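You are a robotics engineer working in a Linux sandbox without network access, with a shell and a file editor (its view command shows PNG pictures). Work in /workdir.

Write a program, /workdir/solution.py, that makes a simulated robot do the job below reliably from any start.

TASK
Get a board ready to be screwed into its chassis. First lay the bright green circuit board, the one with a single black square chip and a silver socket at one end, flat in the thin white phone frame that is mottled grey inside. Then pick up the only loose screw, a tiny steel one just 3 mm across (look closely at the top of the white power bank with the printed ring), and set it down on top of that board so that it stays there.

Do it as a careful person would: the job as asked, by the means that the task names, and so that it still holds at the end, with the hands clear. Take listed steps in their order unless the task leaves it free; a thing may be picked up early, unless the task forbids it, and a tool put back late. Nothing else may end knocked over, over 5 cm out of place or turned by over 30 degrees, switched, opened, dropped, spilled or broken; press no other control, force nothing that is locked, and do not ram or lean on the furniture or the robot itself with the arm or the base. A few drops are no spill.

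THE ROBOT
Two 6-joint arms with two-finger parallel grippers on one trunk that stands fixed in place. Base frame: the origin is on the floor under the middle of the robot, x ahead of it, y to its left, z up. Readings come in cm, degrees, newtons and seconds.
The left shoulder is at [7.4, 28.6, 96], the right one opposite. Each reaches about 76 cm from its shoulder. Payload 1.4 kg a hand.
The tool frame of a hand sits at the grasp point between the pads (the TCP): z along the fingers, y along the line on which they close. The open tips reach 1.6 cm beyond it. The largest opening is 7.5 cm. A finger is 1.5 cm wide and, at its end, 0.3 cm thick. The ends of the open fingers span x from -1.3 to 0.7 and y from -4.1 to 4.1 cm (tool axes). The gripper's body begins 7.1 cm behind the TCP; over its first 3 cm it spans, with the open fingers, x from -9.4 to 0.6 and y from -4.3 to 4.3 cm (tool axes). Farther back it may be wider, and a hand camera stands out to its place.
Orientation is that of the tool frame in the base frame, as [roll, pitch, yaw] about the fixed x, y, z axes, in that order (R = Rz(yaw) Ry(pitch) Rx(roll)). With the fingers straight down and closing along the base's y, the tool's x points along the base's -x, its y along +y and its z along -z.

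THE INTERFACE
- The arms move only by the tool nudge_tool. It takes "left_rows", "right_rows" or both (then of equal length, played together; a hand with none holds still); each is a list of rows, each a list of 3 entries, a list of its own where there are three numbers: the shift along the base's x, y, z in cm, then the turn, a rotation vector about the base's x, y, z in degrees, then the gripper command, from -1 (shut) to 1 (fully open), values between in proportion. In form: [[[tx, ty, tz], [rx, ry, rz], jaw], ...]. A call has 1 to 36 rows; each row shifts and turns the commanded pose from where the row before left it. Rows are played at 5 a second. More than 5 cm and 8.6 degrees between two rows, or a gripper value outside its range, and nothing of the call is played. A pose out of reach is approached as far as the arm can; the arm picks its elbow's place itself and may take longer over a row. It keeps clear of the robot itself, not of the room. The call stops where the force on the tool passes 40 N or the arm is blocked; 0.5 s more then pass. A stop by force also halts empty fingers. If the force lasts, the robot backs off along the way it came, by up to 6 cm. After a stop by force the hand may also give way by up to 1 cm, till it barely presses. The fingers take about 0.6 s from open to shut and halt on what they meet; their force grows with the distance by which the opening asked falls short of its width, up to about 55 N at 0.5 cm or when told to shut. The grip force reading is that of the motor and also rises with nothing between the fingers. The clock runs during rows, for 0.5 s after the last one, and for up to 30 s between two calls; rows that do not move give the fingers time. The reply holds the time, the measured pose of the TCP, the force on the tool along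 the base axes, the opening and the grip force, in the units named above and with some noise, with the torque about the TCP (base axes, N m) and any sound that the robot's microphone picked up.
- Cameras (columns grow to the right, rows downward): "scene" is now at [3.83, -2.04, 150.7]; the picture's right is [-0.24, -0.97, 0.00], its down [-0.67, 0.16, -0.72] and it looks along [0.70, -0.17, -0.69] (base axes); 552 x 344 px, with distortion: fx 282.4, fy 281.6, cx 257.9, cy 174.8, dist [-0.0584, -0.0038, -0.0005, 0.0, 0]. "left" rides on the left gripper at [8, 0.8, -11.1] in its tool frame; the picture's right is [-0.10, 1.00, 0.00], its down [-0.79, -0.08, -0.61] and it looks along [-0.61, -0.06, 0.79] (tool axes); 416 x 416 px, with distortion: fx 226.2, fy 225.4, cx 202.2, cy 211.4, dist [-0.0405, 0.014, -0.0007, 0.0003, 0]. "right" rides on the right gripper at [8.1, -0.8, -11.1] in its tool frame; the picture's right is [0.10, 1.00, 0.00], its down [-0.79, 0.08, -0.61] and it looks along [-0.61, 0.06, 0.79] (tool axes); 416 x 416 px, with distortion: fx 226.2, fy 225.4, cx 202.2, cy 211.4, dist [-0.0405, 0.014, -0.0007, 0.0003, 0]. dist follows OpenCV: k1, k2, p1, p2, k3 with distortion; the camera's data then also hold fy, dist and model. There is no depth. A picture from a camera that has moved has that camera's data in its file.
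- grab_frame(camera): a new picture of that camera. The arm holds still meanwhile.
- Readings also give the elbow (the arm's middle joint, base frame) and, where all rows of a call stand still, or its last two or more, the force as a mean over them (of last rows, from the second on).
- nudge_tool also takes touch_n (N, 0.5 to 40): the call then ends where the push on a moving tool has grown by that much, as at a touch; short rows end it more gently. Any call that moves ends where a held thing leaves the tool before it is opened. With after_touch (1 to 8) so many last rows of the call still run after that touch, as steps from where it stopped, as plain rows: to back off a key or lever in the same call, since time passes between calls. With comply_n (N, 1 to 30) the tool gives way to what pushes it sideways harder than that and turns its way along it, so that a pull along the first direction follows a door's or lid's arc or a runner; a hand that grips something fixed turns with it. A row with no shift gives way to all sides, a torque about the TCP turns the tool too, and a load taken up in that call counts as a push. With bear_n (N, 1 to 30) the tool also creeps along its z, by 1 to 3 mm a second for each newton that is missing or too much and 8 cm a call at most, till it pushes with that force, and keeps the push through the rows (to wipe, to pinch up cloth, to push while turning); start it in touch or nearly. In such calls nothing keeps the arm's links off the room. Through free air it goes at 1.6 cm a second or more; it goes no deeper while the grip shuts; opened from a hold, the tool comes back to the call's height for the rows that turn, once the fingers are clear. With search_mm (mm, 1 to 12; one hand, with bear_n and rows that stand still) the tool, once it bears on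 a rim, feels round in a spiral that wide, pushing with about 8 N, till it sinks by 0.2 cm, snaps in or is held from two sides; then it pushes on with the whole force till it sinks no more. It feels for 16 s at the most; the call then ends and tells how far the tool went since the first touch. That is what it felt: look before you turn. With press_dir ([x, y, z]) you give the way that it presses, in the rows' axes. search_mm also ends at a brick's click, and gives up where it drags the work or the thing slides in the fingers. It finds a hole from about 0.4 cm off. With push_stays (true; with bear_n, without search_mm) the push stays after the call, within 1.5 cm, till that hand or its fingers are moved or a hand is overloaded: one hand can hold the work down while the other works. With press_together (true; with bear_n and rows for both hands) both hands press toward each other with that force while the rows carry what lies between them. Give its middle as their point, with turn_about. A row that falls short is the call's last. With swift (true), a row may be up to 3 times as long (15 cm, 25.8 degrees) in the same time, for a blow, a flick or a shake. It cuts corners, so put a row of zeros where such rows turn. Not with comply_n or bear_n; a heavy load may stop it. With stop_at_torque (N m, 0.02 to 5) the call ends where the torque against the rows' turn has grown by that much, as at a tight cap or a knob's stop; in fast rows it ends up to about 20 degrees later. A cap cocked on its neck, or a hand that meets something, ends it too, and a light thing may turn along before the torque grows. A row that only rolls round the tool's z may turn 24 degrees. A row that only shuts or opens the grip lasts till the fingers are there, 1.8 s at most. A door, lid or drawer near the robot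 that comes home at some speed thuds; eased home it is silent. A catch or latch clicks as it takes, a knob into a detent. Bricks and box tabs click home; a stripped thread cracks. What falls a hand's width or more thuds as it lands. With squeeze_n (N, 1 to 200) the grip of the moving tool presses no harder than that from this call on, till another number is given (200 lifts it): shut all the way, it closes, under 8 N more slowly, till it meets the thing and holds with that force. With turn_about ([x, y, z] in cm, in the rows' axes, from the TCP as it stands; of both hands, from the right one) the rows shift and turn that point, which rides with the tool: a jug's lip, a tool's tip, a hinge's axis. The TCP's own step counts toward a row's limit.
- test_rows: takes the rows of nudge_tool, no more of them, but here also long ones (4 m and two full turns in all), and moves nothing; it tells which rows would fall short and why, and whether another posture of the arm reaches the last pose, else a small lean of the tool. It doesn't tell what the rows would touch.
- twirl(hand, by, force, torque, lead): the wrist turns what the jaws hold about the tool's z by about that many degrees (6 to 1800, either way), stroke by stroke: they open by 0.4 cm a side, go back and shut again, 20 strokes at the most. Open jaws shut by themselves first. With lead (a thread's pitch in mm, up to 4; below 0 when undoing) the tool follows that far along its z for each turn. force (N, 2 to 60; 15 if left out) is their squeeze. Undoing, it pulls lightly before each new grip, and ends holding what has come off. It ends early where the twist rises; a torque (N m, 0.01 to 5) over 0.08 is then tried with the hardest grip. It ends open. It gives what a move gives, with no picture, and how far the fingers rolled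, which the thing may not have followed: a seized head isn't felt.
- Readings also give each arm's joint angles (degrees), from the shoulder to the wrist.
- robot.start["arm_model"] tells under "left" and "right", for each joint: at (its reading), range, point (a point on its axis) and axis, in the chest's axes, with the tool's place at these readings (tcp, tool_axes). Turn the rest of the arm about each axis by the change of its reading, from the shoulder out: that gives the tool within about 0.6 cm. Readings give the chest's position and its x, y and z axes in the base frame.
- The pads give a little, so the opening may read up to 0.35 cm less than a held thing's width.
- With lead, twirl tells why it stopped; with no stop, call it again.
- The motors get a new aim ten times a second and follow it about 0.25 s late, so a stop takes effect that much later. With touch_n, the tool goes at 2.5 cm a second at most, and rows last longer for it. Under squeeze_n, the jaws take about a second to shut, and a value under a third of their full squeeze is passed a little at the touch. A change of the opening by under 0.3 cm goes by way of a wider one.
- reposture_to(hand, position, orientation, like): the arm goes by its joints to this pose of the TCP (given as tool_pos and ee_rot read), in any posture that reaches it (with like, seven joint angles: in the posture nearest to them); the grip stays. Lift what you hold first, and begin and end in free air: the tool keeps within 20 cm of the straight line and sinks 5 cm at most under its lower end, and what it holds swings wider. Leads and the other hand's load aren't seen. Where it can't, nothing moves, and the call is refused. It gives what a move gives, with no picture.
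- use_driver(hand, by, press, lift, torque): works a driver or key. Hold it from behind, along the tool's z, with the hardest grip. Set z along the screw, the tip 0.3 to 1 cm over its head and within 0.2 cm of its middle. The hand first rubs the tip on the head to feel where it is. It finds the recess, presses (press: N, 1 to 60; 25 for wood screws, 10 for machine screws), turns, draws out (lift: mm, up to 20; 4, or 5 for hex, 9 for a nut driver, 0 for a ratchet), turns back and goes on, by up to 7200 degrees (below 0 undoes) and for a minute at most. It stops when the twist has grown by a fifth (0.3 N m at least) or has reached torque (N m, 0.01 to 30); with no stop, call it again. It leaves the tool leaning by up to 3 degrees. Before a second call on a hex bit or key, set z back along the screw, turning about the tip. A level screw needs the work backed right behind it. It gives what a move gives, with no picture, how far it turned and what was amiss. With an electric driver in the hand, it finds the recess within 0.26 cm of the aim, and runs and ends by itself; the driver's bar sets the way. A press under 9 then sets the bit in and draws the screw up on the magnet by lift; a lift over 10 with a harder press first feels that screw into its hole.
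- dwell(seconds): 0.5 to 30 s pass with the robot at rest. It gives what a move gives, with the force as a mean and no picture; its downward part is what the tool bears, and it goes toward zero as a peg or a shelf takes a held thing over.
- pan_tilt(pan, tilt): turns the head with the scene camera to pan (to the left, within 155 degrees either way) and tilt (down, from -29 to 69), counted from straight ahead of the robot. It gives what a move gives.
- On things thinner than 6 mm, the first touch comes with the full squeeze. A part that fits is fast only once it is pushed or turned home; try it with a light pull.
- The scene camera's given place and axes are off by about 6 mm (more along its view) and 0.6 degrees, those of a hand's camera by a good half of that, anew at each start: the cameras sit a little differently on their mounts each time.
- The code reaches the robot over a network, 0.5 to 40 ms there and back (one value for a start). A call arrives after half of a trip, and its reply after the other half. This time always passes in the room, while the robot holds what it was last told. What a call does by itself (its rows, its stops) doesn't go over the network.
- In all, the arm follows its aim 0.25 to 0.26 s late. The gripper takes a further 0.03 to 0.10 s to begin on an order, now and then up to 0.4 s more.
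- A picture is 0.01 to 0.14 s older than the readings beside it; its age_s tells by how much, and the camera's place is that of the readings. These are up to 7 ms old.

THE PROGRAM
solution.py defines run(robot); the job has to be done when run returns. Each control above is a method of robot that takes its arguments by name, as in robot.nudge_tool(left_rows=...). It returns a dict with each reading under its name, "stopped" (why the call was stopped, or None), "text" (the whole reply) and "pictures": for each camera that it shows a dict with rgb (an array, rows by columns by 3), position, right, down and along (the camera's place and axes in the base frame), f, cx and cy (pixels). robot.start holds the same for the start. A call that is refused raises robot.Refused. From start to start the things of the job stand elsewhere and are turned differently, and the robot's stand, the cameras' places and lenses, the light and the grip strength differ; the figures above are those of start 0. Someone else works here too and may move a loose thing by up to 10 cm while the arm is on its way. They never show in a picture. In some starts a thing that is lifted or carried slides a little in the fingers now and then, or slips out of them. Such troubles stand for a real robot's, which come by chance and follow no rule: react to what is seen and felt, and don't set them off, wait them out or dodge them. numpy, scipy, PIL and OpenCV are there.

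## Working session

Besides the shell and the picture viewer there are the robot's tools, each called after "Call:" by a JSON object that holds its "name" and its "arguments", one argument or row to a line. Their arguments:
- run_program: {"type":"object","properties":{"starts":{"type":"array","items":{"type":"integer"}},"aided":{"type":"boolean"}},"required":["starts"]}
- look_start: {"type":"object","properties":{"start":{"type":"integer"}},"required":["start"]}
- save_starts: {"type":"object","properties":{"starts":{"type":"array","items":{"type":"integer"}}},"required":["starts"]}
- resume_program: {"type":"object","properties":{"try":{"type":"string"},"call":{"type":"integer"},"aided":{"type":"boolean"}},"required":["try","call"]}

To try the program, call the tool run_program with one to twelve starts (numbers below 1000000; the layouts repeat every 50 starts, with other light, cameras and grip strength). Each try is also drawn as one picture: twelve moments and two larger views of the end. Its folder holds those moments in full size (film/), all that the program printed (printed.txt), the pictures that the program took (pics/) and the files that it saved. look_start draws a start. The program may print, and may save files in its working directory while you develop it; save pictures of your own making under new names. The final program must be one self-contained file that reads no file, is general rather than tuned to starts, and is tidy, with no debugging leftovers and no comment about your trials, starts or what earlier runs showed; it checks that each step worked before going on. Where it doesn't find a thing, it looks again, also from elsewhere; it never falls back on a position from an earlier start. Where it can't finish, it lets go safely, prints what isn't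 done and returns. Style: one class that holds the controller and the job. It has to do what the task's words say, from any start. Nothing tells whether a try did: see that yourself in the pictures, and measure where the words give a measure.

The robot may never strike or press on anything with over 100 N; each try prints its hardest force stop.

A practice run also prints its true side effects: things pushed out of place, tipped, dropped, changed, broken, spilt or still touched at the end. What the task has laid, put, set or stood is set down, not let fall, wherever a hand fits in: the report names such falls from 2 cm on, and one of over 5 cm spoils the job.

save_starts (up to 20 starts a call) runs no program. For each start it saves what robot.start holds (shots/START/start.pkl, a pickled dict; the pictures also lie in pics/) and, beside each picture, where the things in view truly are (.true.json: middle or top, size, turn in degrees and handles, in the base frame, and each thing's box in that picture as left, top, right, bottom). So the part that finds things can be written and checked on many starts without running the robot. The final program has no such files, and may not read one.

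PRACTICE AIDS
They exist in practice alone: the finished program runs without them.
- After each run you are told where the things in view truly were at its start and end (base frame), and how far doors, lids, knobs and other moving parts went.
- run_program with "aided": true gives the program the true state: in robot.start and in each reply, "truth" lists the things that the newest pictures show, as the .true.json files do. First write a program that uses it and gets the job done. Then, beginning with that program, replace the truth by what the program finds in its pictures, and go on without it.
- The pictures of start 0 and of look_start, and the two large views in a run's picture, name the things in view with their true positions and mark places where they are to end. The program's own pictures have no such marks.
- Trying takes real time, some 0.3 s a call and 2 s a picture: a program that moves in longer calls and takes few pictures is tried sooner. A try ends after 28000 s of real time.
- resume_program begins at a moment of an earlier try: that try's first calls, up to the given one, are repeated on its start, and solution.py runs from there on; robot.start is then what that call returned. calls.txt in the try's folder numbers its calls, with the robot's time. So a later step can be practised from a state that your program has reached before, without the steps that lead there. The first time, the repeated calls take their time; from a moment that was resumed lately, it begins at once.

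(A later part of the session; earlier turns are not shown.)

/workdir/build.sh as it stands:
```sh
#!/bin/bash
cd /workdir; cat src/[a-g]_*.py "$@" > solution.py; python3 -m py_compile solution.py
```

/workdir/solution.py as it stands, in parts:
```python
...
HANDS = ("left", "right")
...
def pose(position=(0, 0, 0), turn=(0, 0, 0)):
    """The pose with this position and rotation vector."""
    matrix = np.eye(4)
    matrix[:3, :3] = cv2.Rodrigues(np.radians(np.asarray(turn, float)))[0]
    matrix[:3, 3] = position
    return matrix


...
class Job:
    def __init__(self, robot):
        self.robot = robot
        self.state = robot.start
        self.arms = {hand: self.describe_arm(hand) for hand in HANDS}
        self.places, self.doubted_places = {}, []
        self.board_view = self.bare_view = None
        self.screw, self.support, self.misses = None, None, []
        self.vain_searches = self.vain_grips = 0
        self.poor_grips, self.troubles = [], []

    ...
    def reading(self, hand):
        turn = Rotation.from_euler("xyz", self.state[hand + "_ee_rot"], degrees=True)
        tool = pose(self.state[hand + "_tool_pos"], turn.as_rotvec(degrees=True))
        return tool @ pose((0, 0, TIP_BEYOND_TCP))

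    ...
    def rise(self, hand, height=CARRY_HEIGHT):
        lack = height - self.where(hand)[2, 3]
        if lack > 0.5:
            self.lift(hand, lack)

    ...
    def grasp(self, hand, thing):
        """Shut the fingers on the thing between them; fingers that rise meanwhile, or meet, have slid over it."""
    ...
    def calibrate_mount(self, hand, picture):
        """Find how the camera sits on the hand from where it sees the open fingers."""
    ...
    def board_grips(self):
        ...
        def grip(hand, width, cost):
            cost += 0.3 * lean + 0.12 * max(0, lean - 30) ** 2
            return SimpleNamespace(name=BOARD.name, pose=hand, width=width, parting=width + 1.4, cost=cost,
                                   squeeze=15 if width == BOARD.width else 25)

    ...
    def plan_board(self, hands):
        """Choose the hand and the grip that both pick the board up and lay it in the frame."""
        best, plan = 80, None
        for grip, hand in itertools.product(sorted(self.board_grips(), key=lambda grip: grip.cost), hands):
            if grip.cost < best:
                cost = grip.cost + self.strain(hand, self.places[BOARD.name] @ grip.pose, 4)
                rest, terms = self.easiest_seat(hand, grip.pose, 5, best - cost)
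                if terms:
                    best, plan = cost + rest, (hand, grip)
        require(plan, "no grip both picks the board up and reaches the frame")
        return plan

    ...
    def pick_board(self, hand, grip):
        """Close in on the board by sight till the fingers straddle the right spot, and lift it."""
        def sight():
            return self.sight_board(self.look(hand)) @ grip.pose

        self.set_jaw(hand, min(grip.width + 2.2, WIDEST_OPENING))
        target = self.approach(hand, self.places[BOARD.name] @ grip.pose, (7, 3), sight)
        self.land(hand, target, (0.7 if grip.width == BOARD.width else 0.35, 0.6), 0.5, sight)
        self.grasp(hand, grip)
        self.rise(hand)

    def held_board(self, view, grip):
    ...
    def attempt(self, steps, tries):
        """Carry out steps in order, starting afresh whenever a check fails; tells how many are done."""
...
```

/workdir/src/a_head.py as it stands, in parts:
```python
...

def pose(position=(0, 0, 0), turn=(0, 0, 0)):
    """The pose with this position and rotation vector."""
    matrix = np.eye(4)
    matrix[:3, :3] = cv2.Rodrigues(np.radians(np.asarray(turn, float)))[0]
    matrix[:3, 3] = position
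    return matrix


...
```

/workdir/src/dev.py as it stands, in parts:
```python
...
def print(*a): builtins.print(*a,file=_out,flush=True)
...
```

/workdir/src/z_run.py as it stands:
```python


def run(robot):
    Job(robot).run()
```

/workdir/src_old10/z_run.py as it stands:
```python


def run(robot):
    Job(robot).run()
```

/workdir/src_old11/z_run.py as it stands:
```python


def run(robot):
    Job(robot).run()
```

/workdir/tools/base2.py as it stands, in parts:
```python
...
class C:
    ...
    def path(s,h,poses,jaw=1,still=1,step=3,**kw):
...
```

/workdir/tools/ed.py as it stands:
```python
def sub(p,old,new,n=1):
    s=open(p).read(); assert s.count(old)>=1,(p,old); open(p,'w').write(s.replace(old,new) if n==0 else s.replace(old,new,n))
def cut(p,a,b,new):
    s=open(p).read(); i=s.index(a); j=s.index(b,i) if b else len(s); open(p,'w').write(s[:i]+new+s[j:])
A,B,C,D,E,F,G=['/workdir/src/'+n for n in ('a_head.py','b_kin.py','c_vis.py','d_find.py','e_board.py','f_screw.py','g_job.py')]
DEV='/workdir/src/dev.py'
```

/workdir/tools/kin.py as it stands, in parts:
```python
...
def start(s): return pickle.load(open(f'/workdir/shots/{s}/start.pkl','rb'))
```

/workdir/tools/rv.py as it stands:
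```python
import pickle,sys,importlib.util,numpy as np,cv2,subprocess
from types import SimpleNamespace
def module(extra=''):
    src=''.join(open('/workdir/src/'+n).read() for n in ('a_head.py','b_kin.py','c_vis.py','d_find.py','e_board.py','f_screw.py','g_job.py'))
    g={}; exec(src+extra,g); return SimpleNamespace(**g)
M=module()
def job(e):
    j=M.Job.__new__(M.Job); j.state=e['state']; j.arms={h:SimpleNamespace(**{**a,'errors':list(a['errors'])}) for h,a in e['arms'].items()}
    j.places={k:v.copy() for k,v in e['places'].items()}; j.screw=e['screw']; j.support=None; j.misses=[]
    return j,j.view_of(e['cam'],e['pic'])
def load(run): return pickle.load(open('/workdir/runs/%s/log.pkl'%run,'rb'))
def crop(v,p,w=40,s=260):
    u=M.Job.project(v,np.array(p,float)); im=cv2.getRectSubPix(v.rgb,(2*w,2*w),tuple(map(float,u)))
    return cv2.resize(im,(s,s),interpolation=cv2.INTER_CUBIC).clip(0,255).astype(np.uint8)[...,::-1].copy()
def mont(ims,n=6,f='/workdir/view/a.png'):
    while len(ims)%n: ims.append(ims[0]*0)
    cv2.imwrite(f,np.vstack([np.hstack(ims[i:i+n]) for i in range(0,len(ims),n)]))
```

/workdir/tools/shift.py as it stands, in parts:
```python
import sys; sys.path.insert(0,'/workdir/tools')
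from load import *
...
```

View /workdir/view/a.png

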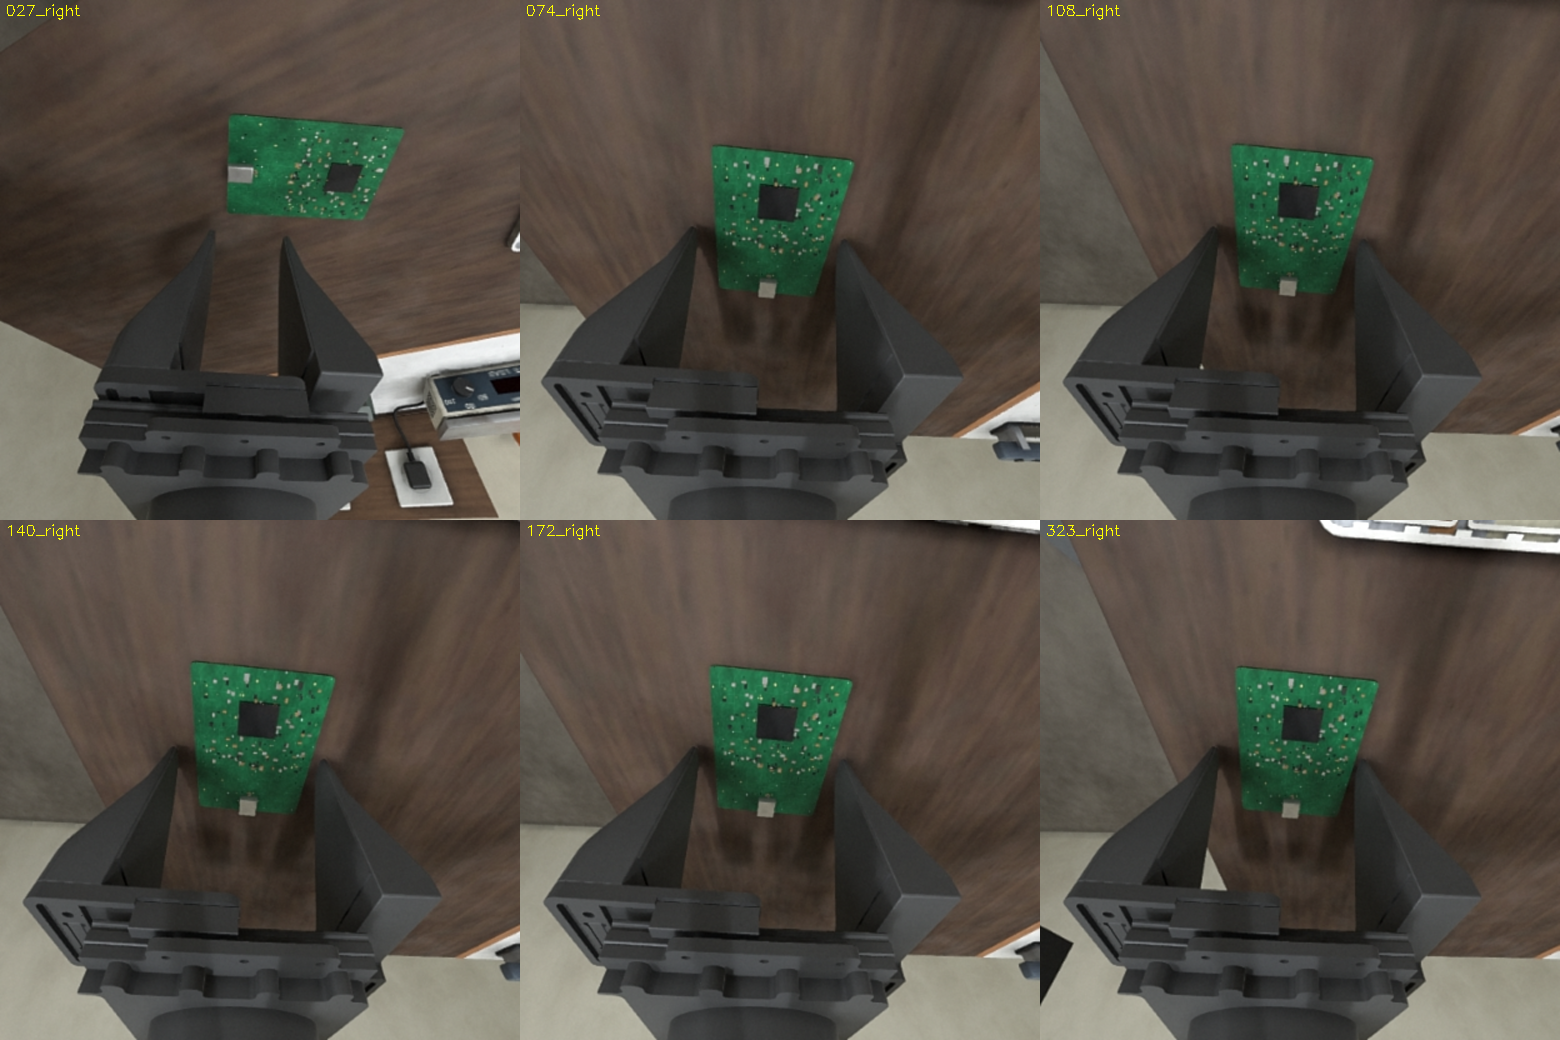

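```bash
cd /workdir; cat > /tmp/ed10.py <<'EOF'
exec(open('tools/ed.py').read())
sub(E,'''            cost += 0.3 * lean + 0.12 * max(0, lean - 30) ** 2
''','''            cost += 0.3 * lean + 0.12 * max(0, lean - 30) ** 2 + 20 * self.missed_widths[-2:].count(width)
''')
sub(E,'''        """Choose the hand and the grip that both pick the board up and lay it in the frame."""
        best, plan = 80, None
''','''        """Choose a hand and a grip that pick the board up and lay it in the frame; after a miss, rather another."""
        best, plan = 80 + 20 * len(self.missed_widths[-2:]), None
''')
sub(E,'''        self.grasp(hand, grip)
        self.rise(hand)
''','''        self.missed_widths.append(grip.width)
        self.grasp(hand, grip)
        self.missed_widths.pop()
        self.rise(hand)
''')
sub(A,"self.poor_grips, self.troubles = [], []","self.missed_widths, self.poor_grips, self.troubles = [], [], []")
EOF
cp -r src src_old12; python3 /tmp/ed10.py && ./build.sh src/z_run.py; awk 'length>120' solution.py; diff final_v4.py solution.py; python3 -c "import solution"; for d in runs/073_*; do echo $d $(stat -c %y $d/solution.py | cut -c12-19) $(ls -tr $d/pics/* | head -1 | xargs stat -c %y | cut -c12-19) $(stat -c %y $d/film.png | cut -c12-19); done
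python3 - <<'EOF'
import glob,cv2,numpy as np,json
ims=[]
for s in (311,312,313,314,315,316,317,319):
    fs=sorted([f for f in glob.glob('/workdir/runs/073_start%d/pics/*.png'%s) if 'scene' not in f],key=lambda f:int(f.split('/')[-1].split('_')[0]))
    im=cv2.imread(fs[-1]); b,g,r=im.astype(int).transpose(2,0,1); m=((g>r+25)&(g>b+10)).astype(np.uint8)
    n,l,st,c=cv2.connectedComponentsWithStats(m); k=1+st[1:,4].argmax(); x,y=c[k]
    im=cv2.resize(cv2.getRectSubPix(im,(150,150),(x,y)),(400,400),interpolation=cv2.INTER_CUBIC)
    cv2.putText(im,'%d %s'%(s,fs[-1].split('/')[-1]),(5,15),0,.5,(0,255,255),1); ims.append(im)
cv2.imwrite('/workdir/view/a.png',np.vstack([np.hstack(ims[:4]),np.hstack(ims[4:])]))
EOF
```

```text
141c141
<         self.poor_grips, self.troubles = [], []
---
>         self.missed_widths, self.poor_grips, self.troubles = [], [], []
734c734
<             cost += 0.3 * lean + 0.12 * max(0, lean - 30) ** 2
---
>             cost += 0.3 * lean + 0.12 * max(0, lean - 30) ** 2 + 20 * self.missed_widths[-2:].count(width)
774,775c774,775
<         """Choose the hand and the grip that both pick the board up and lay it in the frame."""
<         best, plan = 80, None
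---
>         """Choose a hand and a grip that pick the board up and lay it in the frame; after a miss, rather another."""
>         best, plan = 80 + 20 * len(self.missed_widths[-2:]), None
803a804
>         self.missed_widths.append(grip.width)
804a806
>         self.missed_widths.pop()
runs/073_start310 13:22:39 00:00:00 00:00:00
runs/073_start311 13:22:39 00:00:00 00:00:00
runs/073_start312 13:23:56 00:00:00 00:00:00
runs/073_start313 13:23:22 00:00:00 00:00:00
runs/073_start314 13:22:39 00:00:00 00:00:00
runs/073_start315 13:23:57 00:00:00 00:00:00
runs/073_start316 13:23:21 00:00:00 00:00:00
runs/073_start317 13:22:39 00:00:00 00:00:00
runs/073_start318 13:23:24 00:00:00 00:00:00
runs/073_start319 13:23:23 00:00:00 00:00:00
```

View /workdir/view/a.png

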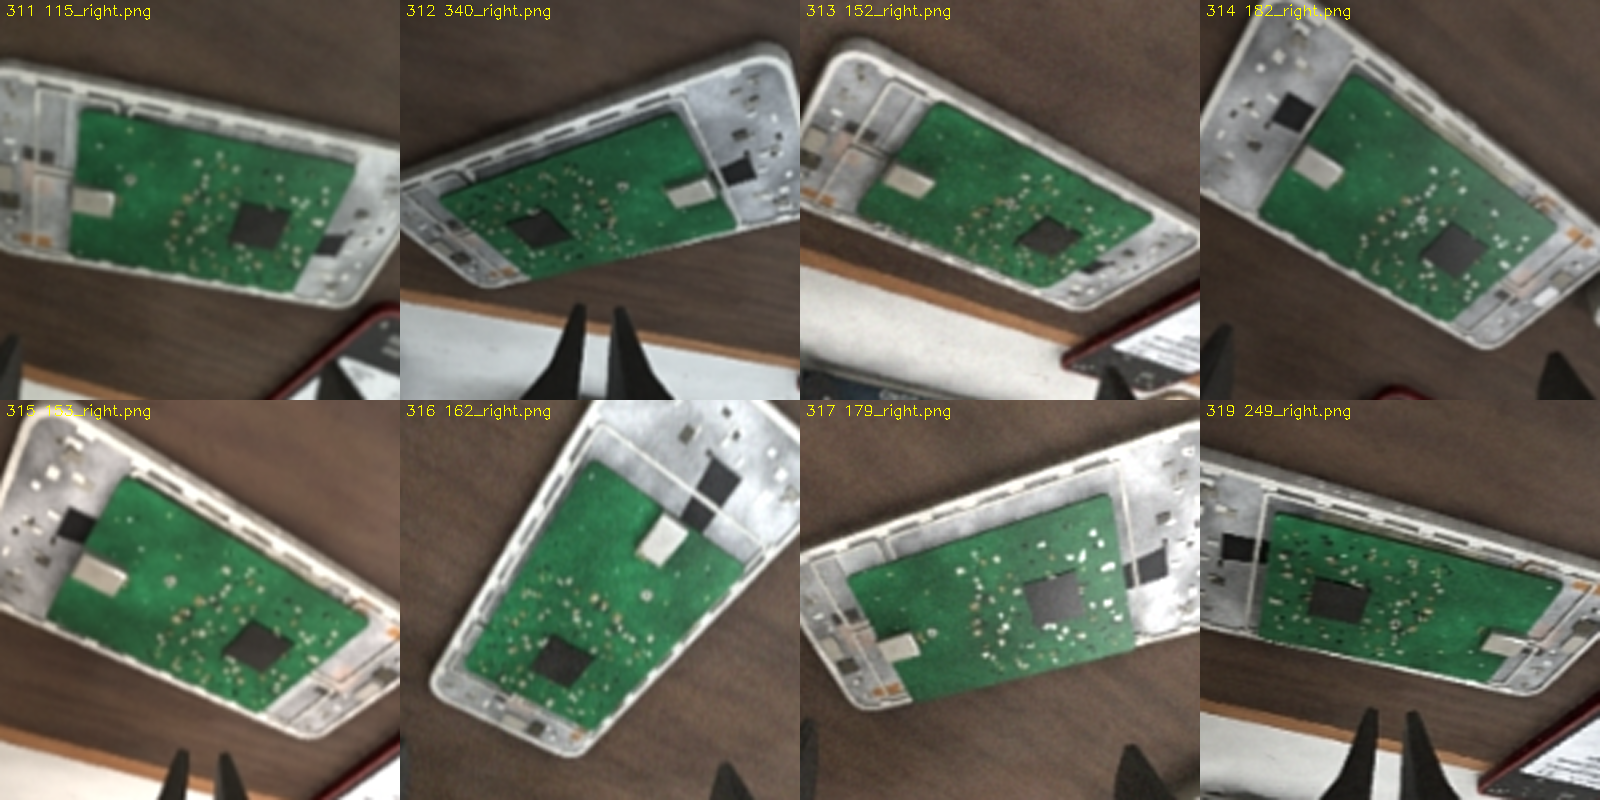

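```bash
cd /workdir; for d in runs/0[5-7]*; do t=$(tail -1 $d/calls.txt 2>/dev/null | awk '{print int($2)}'); if [ -n "$t" ] && [ "$t" -gt 650 ]; then echo -n "$(basename $d):$t:$(grep -c 'Not done' $d/printed.txt) "; fi; done; echo; ls -d runs/0[5-7]* | wc -l; grep -n clock src/*.py | head -3
python3 - <<'EOF'
import sys,glob,json; sys.path.insert(0,'/workdir/tools')
from rv import *
ims=[]
for s,fr in ((313,(66.5,-6.5,87)),(319,(62.9,-11.8,-86)),(314,(48,-2,-90))):
    R='/workdir/runs/073_start%d/pics/'%s
    fs=sorted([f for f in glob.glob(R+'*.png') if 'scene' not in f],key=lambda f:int(f.split('/')[-1].split('_')[0]))
    last=json.load(open(fs[-1][:-3]+'json'))
    same=[f for f in fs[:-1] if np.linalg.norm(np.array(json.load(open(f[:-3]+'json'))['position'])-last['position'])<1.5]
    print(s,[f.split('/')[-1] for f in same])
    for f in ((same or fs[:-1])[-1],fs[-1]):
        im=cv2.imread(f); b,g,r=im.astype(int).transpose(2,0,1); m=((g>r+25)&(g>b+10)).astype(np.uint8)
        n,l,st,c=cv2.connectedComponentsWithStats(m); k=1+st[1:,4].argmax(); x,y=c[k]
        im=cv2.resize(cv2.getRectSubPix(im,(130,80),(x,y)),(715,440),interpolation=cv2.INTER_CUBIC)
        cv2.putText(im,'%d %s'%(s,f.split('/')[-1]),(5,15),0,.5,(0,255,255),1); ims.append(im)
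mont(ims,2)
EOF
```

```text
050_start87:1335:0 053_start151:1066:1 053_start154:1177:1 054_start154:835:0 063_start164:900:0 063_start165:955:0 063_start166:1045:0 063_start167:1266:0 063_start168:920:0 064_start170:1021:0 064_start172:880:0 064_start173:1233:0 064_start174:747:0 064_start175:1153:0 064_start177:1038:0 065_start178:1584:0 065_start180:777:0 065_start181:1357:0 065_start182:1324:0 065_start183:857:0 065_start184:967:0 065_start185:794:0 066_start154:2025:0 068_start225:3174:1 068_start229:1963:1 068_start236:1528:0 070_start154:990:0 070_start225:1136:0 071_start40:2578:1 071_start46:860:1 071_start49:1406:1 073_start310:2411:1 
141
src/dev.py:11:        print('   ',tag,h[0],'true',w[:3,3],'lag',(r-a.aim)[:3,3],np.round(turn_of(r@inverse(a.aim)),1),'F',L.get(h+'_mean force',L[h+'_ft_force']),'op',L[h+'_opening'],L[h+'_finger_force'],L['stopped'] or '',L['clock'])
src/dev.py:16:        print('  look#%d'%(len(s.log)-1),c,'t=%.0f'%s.state['clock'],' '.join('%s%s/%s/%s'%(n.split()[-1],t['centre'],t.get('yaw'),t.get('tilt')) for n,t in s.truth.items() if n in('charging board','tiny loose screw')))
src/dev.py:51:            x=[l for l in s.state['text'].splitlines() if not l.startswith(('left_','right_','clock','chest','head','left joints','right joints','truth'))]
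313 []
319 ['145_right.png']
314 ['008_right.png', '057_right.png']
```

View /workdir/view/a.png

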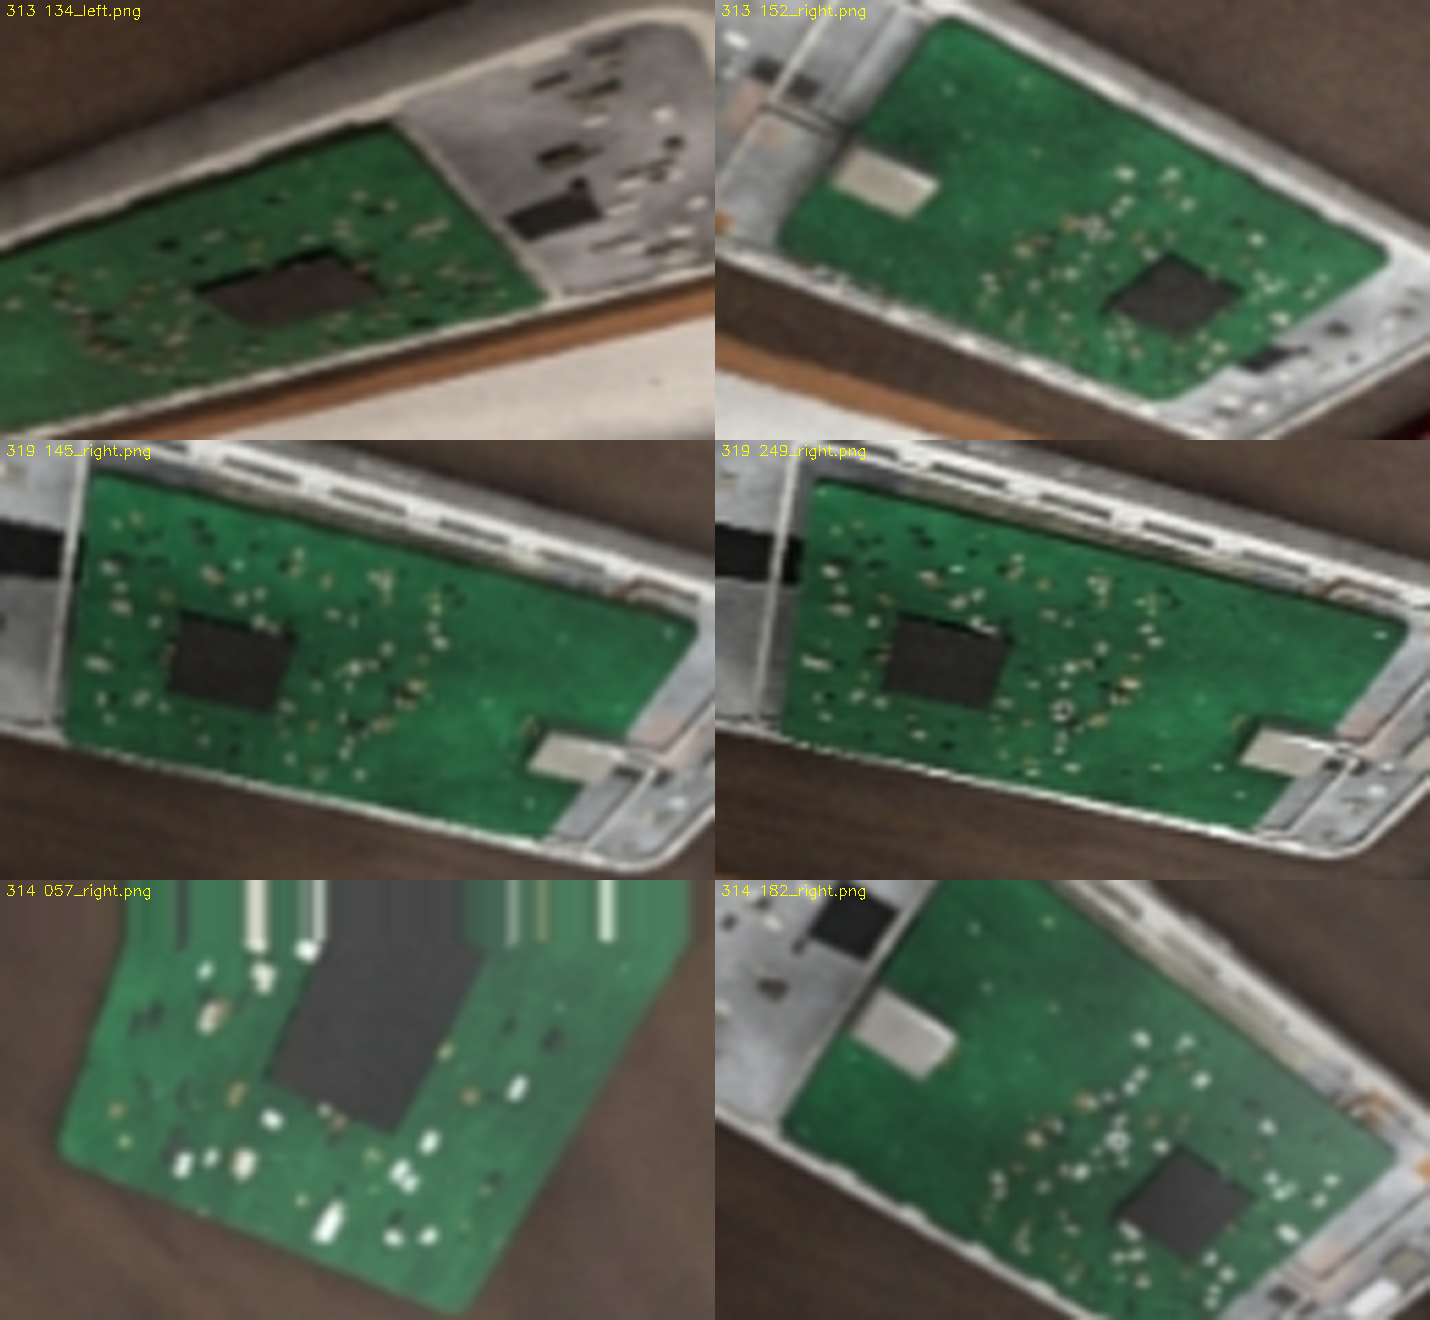

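Call:
{"name": "resume_program", "arguments": {
  "try": "073_start318",
  "call": 36,
  "aided": false
}}

```text
start 318: the program crashed; ended at 71 s after 0 calls; force stops 0; side effects: none; picture: runs/074_start318/film.png
truly, at the start (base frame, cm): charging board middle [44.6, -25.3, 76.3], turned -117.0 degrees; white phone frame middle [58.4, -10.8, 76.3], turned -4.0 degrees; wireless power bank middle [47.9, 10.0, 76.9], turned 0.0 degrees; power bank button middle [50.4, 1.9, 77.9], slid to -0.0 (shut 0.0, open 0.2); red opened phone middle [68.5, 2.0, 76.4], turned -90.0 degrees
truly, at the end (base frame, cm): charging board middle [48.4, -22.0, 76.3], turned -95.0 degrees; white phone frame middle [49.6, -8.4, 76.3], turned -5.0 degrees; wireless power bank middle [47.9, 10.0, 76.9], turned 0.0 degrees
truly, parts that move: power bank button slides from 0 (shut) to 2 (open) mm: -0 at the start, -0 to -0 on the way, -0 at the end; hot plate dial turns from -50 (shut) to 50 (open) degrees: -50 at the start, -50 to -50 on the way, -50 at the end; charger lid turns from 0 (shut) to 105 (open) degrees: -0 at the start, -0 to -0 on the way, -0 at the end
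Traceback (most recent call last):
  File "solution.py", line 1237, in run
    Job(robot).run()
    ~~~^^^^^^^
  File "solution.py", line 136, in __init__
    self.arms = {hand: self.describe_arm(hand) for hand in HANDS}
                       ~~~~~~~~~~~~~~~~~^^^^^^
  File "solution.py", line 156, in describe_arm
    mount=inverse(self.reading(hand)) @ self.camera_pose(start["pictures"][hand]),
                                                         ~~~~~~~~~~~~~~~~~^^^^^^
KeyError: 'left'
```

```bash
cd /workdir; cp solution.py final_v5.py; sed -n 1,40p src/b_kin.py; sed -n 55,77p src/dev.py | cut -c1-220; cat build.sh
```

```text
    # ------------------------------------------------------------------ kinematics

    def describe_arm(self, hand):
        start = self.robot.start
        model = start["arm_model"][hand]
        chest = np.array(start["chest position"])
        axes = np.array(model["axis"])[JOINTS]
        tool = pose(chest + model["tcp"], turn_of(np.array(model["tool_axes"]).T))
        return SimpleNamespace(
            at=np.array(model["at"])[JOINTS], range=np.array(model["range"])[JOINTS],
            points=np.array(model["point"])[JOINTS] + chest,
            axes=axes / np.linalg.norm(axes, axis=1, keepdims=True),
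            tip=tool @ pose((0, 0, TIP_BEYOND_TCP)), aim=self.reading(hand), jaw=1.0,
            mount=inverse(self.reading(hand)) @ self.camera_pose(start["pictures"][hand]),
            mount_shift=np.zeros(3), errors=[], load=None, taken_at=None, touched_at=0.0)

    def reading(self, hand):
        turn = Rotation.from_euler("xyz", self.state[hand + "_ee_rot"], degrees=True)
        tool = pose(self.state[hand + "_tool_pos"], turn.as_rotvec(degrees=True))
        return tool @ pose((0, 0, TIP_BEYOND_TCP))

    def error_near(self, hand, point):
        """The tilt and the height that the hand's readings lack there, going by the looks taken nearest."""
        samples = [(1e-9, np.zeros(4))] + [(1 / (np.linalg.norm(place - point) ** 4 + 50), error)
                                           for place, error in self.arms[hand].errors]
        return sum(weight * error for weight, error in samples) / sum(weight for weight, _ in samples)

    def as_true(self, hand, read):
        error = self.error_near(hand, read[:3, 3])
        return raised(about(read[:3, 3], error[:3]) @ read, error[3])

    def as_read(self, hand, true):
        error = self.error_near(hand, true[:3, 3])
        return raised(about(true[:3, 3], -error[:3]) @ true, -error[3])

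    def where(self, hand):
        return self.as_true(hand, self.reading(hand))

    def forward(self, hand, angles):
        """The hand's pose at these joint angles, and its Jacobian."""
        super().set_jaw(h,o,**k); s.say(h,'jaw %.1f'%o)
    def plan_screw(s):
        t=time.process_time(); p=super().plan_screw(); print('PLAN',p[0],p[1].name,p[2:],'%.1fs'%(time.process_time()-t)); return p
    def find_screw(s):
        super().find_screw(); print('FOUND',s.screw,s.support and s.support.name)
    def peaks(s,tag,r):
        P,S=r; S=S.copy(); o=[]
        for k in range(3):
            i=np.unravel_index(S.argmax(),S.shape); o.append('%.1f@%s'%(S[i],np.round(P[i][:2],1))); S[np.linalg.norm(P-P[i],axis=-1)<.8]=0
        print('    specks',tag,*o); return r
    def specks_on_bank(s,*a): return s.peaks('bank',super().specks_on_bank(*a))
    def specks_on_bench(s,*a): return s.peaks('wood',super().specks_on_bench(*a))
    def specks_on_board(s): return s.peaks('board',super().specks_on_board())
    def pick_screw(s,h,*l):
        r=super().pick_screw(h,*l); s.say(h,'PICKED lean %d'%r); return r
    def stand_screw_up(s):
        print('STANDUP',sum(s.poor_grips)); super().stand_screw_up()
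    def dump(s): pickle.dump(s.log,open('log.pkl','wb'))
def guarded(robot,body,cls=None):
    j=(cls or Dev)(robot)
    try: body(j)
    except Exception: print(traceback.format_exc())
    finally: j.dump()
#!/bin/bash
cd /workdir; cat src/[a-g]_*.py "$@" > solution.py; python3 -m py_compile solution.py
```

Call:
{"name": "save_starts", "arguments": {
  "starts": [318]
}}

```text
shots/318: start.pkl, pics/000_scene.true.json, pics/000_right.true.json, pics/000_left.true.json
```

```bash
cd /workdir; python3 - <<'EOF'
import pickle,base64,zlib
blob=base64.b64encode(zlib.compress(open('shots/318/start.pkl','rb').read())).decode()
open('/tmp/res.py','w').write('''

def run(robot):
    import pickle,base64,zlib
    now=robot.start
    first=pickle.loads(zlib.decompress(base64.b64decode(%r)))
    job=Job(SimpleNamespace(start=first))
    for hand in HANDS: job.calibrate_mount(hand, first["pictures"][hand])
    job.robot, job.state = robot, now
    for hand in HANDS: job.arms[hand].aim = job.reading(hand)
    print(job.attempt([job.lay_board], 4), job.missed_widths)
''' % blob)
EOF
./build.sh /tmp/res.py; ls -la solution.py; grep -n "robot.start" src/[a-g]*.py
```

```text
-rw-r--r-- 1 agent agent 1460197 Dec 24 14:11 solution.py
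src/a_head.py:135:        self.state = robot.start
src/b_kin.py:4:        start = self.robot.start
src/g_job.py:38:            self.calibrate_mount(hand, self.robot.start["pictures"][hand])
```

Call:
{"name": "resume_program", "arguments": {
  "try": "073_start318",
  "call": 36,
  "aided": false
}}

```text
start 318: the program ran to its end; ended at 129 s after 35 calls; force stops 0; side effects: none; picture: runs/076_start318/film.png
truly, at the start (base frame, cm): charging board middle [44.6, -25.3, 76.3], turned -117.0 degrees; white phone frame middle [58.4, -10.8, 76.3], turned -4.0 degrees; wireless power bank middle [47.9, 10.0, 76.9], turned 0.0 degrees; power bank button middle [50.4, 1.9, 77.9], slid to -0.0 (shut 0.0, open 0.2); red opened phone middle [68.5, 2.0, 76.4], turned -90.0 degrees
truly, at the end (base frame, cm): charging board middle [49.8, -8.2, 76.9], turned -5.0 degrees; white phone frame middle [49.6, -8.4, 76.3], turned -5.0 degrees; power bank button middle [50.4, 1.9, 77.9], slid to -0.0 (shut 0.0, open 0.2); wireless power bank middle [47.9, 10.0, 76.9], turned 0.0 degrees; red opened phone middle [68.5, 2.0, 76.4], turned -90.0 degrees; hot plate dial middle [83.5, -12.8, 78.8], turned to -50.0 degrees (shut -50.0, open 50.0); hot plate power button middle [84.3, -0.2, 79.1], slid to -0.0 (shut 0.0, open 0.2); gold back cover middle [83.0, 10.5, 76.3], turned -4.0 degrees; screen hot plate middle [90.0, -7.0, 79.6], turned -90.0 degrees; battery charger middle [87.5, -30.0, 77.4], turned -90.0 degrees; charger lid middle [88.6, -29.9, 79.3], turned to -0.0 degrees (shut 0.0, open 105.0)
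truly, parts that move: power bank button slides from 0 (shut) to 2 (open) mm: -0 at the start, -0 to -0 on the way, -0 at the end; hot plate dial turns from -50 (shut) to 50 (open) degrees: -50 at the start, -50 to -50 on the way, -50 at the end; hot plate power button slides from 0 (shut) to 2 (open) mm: -0 at the start, -0 to -0 on the way, -0 at the end; charger power button slides from 0 (shut) to 2 (open) mm: -0 at the start, -0 to -0 on the way, -0 at the end; charger lid turns from 0 (shut) to 105 (open) degrees: -0 at the start, -0 to -0 on the way, -0 at the end; soldering iron power button slides from 0 (shut) to 2 (open) mm: -0 at the start, -0 to -0 on the way, -0 at the end
Trouble: the right hand stopped: stopped in row 10 (right hand): the held thing left the tool; the commanded pose is now the measured one.
1 []
```

```bash
cd /workdir; ./build.sh src/z_run.py; cmp solution.py final_v5.py && echo same; python3 - <<'EOF'
import sys; sys.path.insert(0,'/workdir/tools')
from rv import *
j=M.Job(SimpleNamespace(start=pickle.load(open('/workdir/shots/318/start.pkl','rb'))))
j.places={'power bank':M.pose((47.9,10,76),(0,0,90)),'frame':M.pose((49.6,-8.4,76),(0,0,-5)),'board':M.pose((48.4,-22,76),(0,0,-95))}
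for m in ([],[6.0],[6.0,6.0],[6.0,1.35],[1.35,1.35]):
    j.missed_widths=m; h,g=j.plan_board(M.HANDS); print(m,h,g.width,round(g.cost,1))
EOF
```

```text
same
[] right 6.0 1.8
[6.0] right 1.35 5.4
[6.0, 6.0] right 1.35 5.4
[6.0, 1.35] right 1.0 13.8
[1.35, 1.35] right 6.0 1.8
```

Call:
{"name": "run_program", "arguments": {
  "starts": [320],
  "aided": false
}}

```text
start 320: the program ran to its end; ended at 230 s after 147 calls; force stops 0; side effects: none; picture: runs/077_start320/film.png
truly, at the start (base frame, cm): charging board middle [44.5, -17.5, 76.3], turned 77.0 degrees; white phone frame middle [57.2, -7.6, 76.3], turned -116.0 degrees; wireless power bank middle [42.9, 15.0, 76.9], turned 0.0 degrees; power bank button middle [45.4, 6.9, 77.9], slid to -0.0 (shut 0.0, open 0.2); red opened phone middle [63.5, 7.0, 76.4], turned -90.0 degrees
truly, at the end (base frame, cm): charging board middle [57.4, -7.5, 76.9], turned 64.0 degrees; white phone frame middle [57.0, -7.5, 76.3], turned -116.0 degrees; wireless power bank middle [43.1, 15.5, 76.9], turned 0.0 degrees
truly, parts that move: power bank button slides from 0 (shut) to 2 (open) mm: -0 at the start, -0 to -0 on the way, -0 at the end; hot plate dial turns from -50 (shut) to 50 (open) degrees: -50 at the start, -50 to -50 on the way, -50 at the end; charger lid turns from 0 (shut) to 105 (open) degrees: -0 at the start, -0 to -0 on the way, -0 at the end; alcohol spray bottle trigger turns from 0 (shut) to 20 (open) degrees: -0 at the start, -0 to -0 on the way, -0 at the end; hot plate power button slides from 0 (shut) to 2 (open) mm: -0 at the start, -0 to -0 on the way, -0 at the end
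```

```bash
cd /workdir; python3 - <<'EOF'
import sys,glob,json; sys.path.insert(0,'/workdir/tools')
from rv import *
ims=[]
for d in ('077_start320','073_start311','073_start312','073_start317'):
    R='/workdir/runs/%s/pics/'%d
    fs=sorted([f for f in glob.glob(R+'*.png') if 'scene' not in f],key=lambda f:int(f.split('/')[-1].split('_')[0]))
    last=json.load(open(fs[-1][:-3]+'json'))
    same=sorted([f for f in fs[:-1] if f.split('_')[-1]==fs[-1].split('_')[-1] and int(f.split('/')[-1].split('_')[0])>45],key=lambda f:np.linalg.norm(np.array(json.load(open(f[:-3]+'json'))['position'])-last['position']))
    for f in (same[0],fs[-1]):
        im=cv2.imread(f); b,g,r=im.astype(int).transpose(2,0,1); m=((g>r+25)&(g>b+10)).astype(np.uint8)
        n,l,st,c=cv2.connectedComponentsWithStats(m); k=1+st[1:,4].argmax(); x,y=c[k]
        im=cv2.resize(cv2.getRectSubPix(im,(140,100),(x,y)),(560,400),interpolation=cv2.INTER_CUBIC)
        cv2.putText(im,'%s %s'%(d,f.split('/')[-1]),(5,15),0,.5,(0,255,255),1); ims.append(im)
mont(ims,2)
EOF
cmp solution.py final_v5.py && echo final; grep -nE "open\(|pickle|truth|start ?[0-9]" solution.py; tail -5 solution.py
```

```text
final
        self.attempt([self.withdraw], 3)


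def run(robot):
    Job(robot).run()
```

View /workdir/view/a.png

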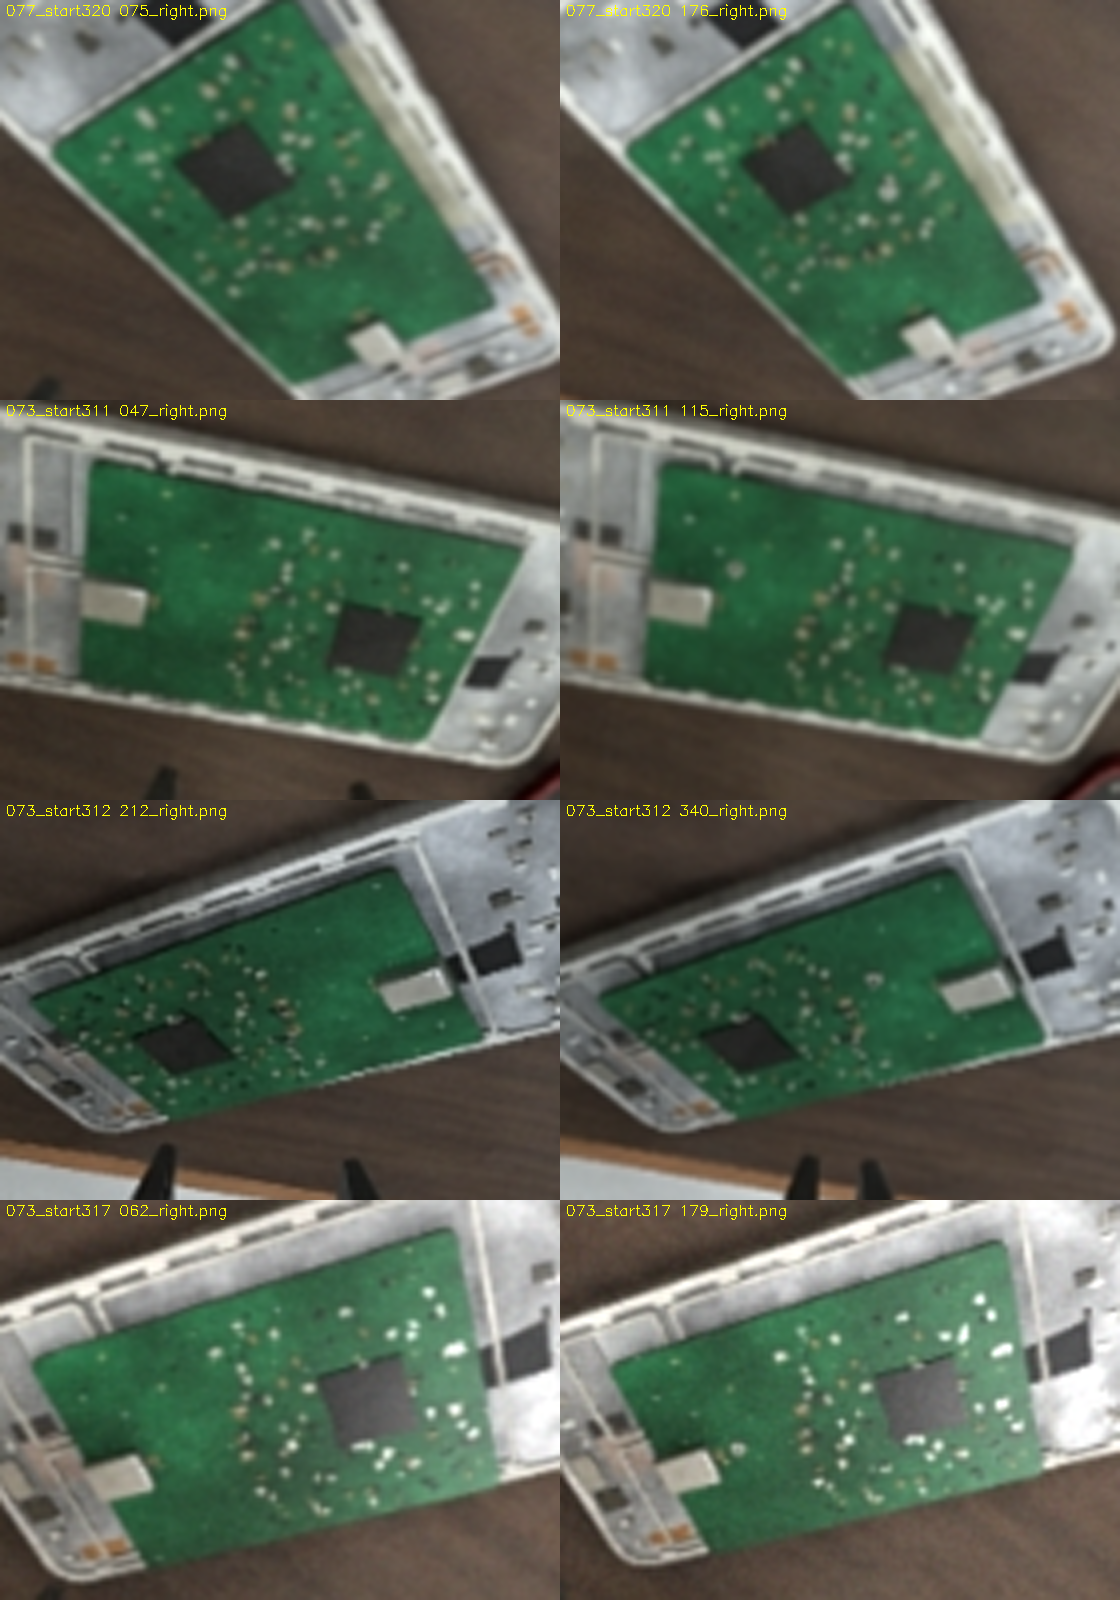

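View /workdir/runs/077_start320/film.png

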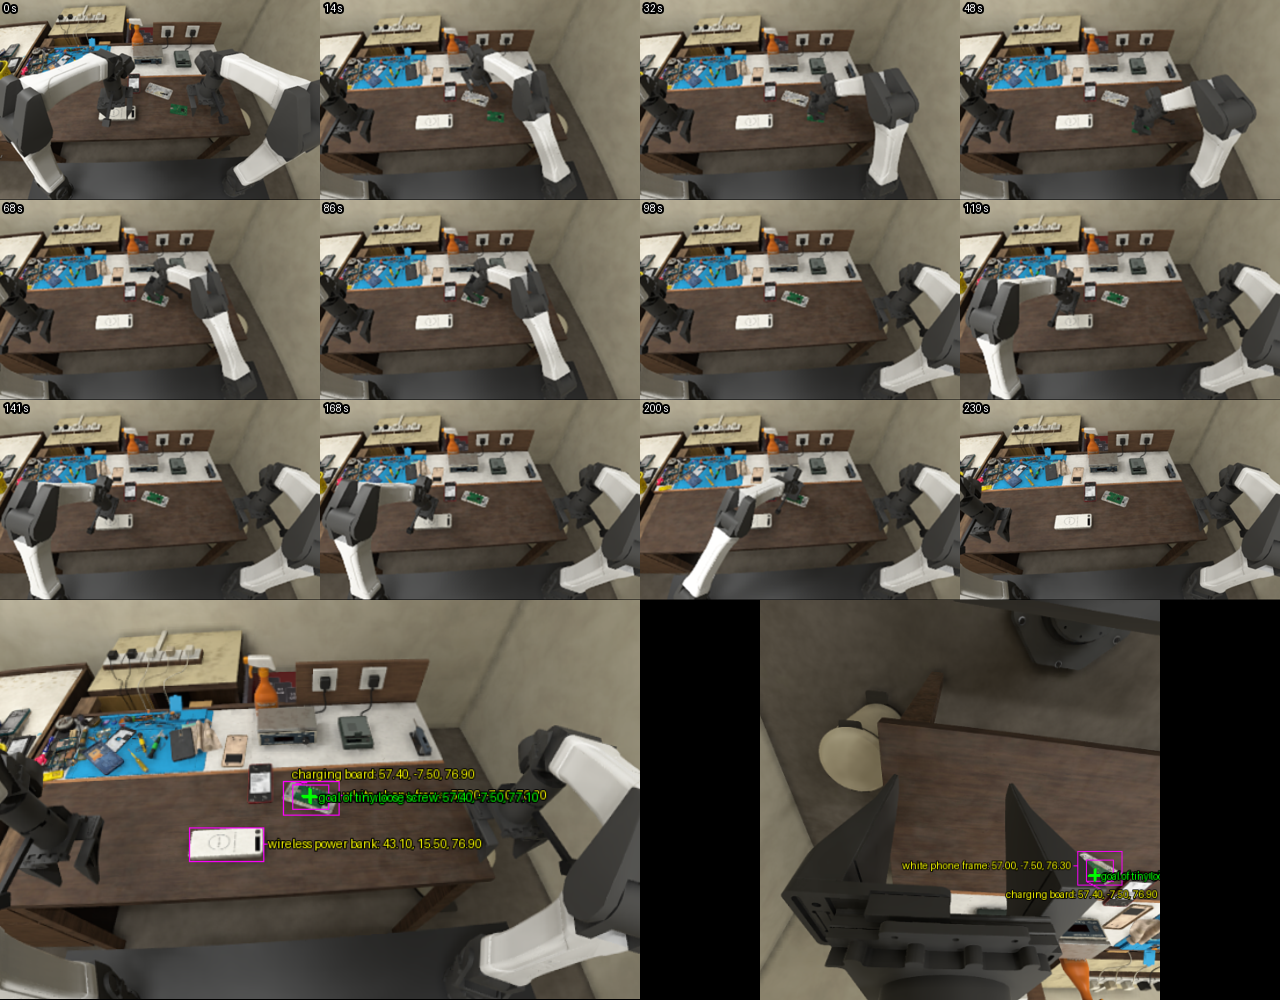

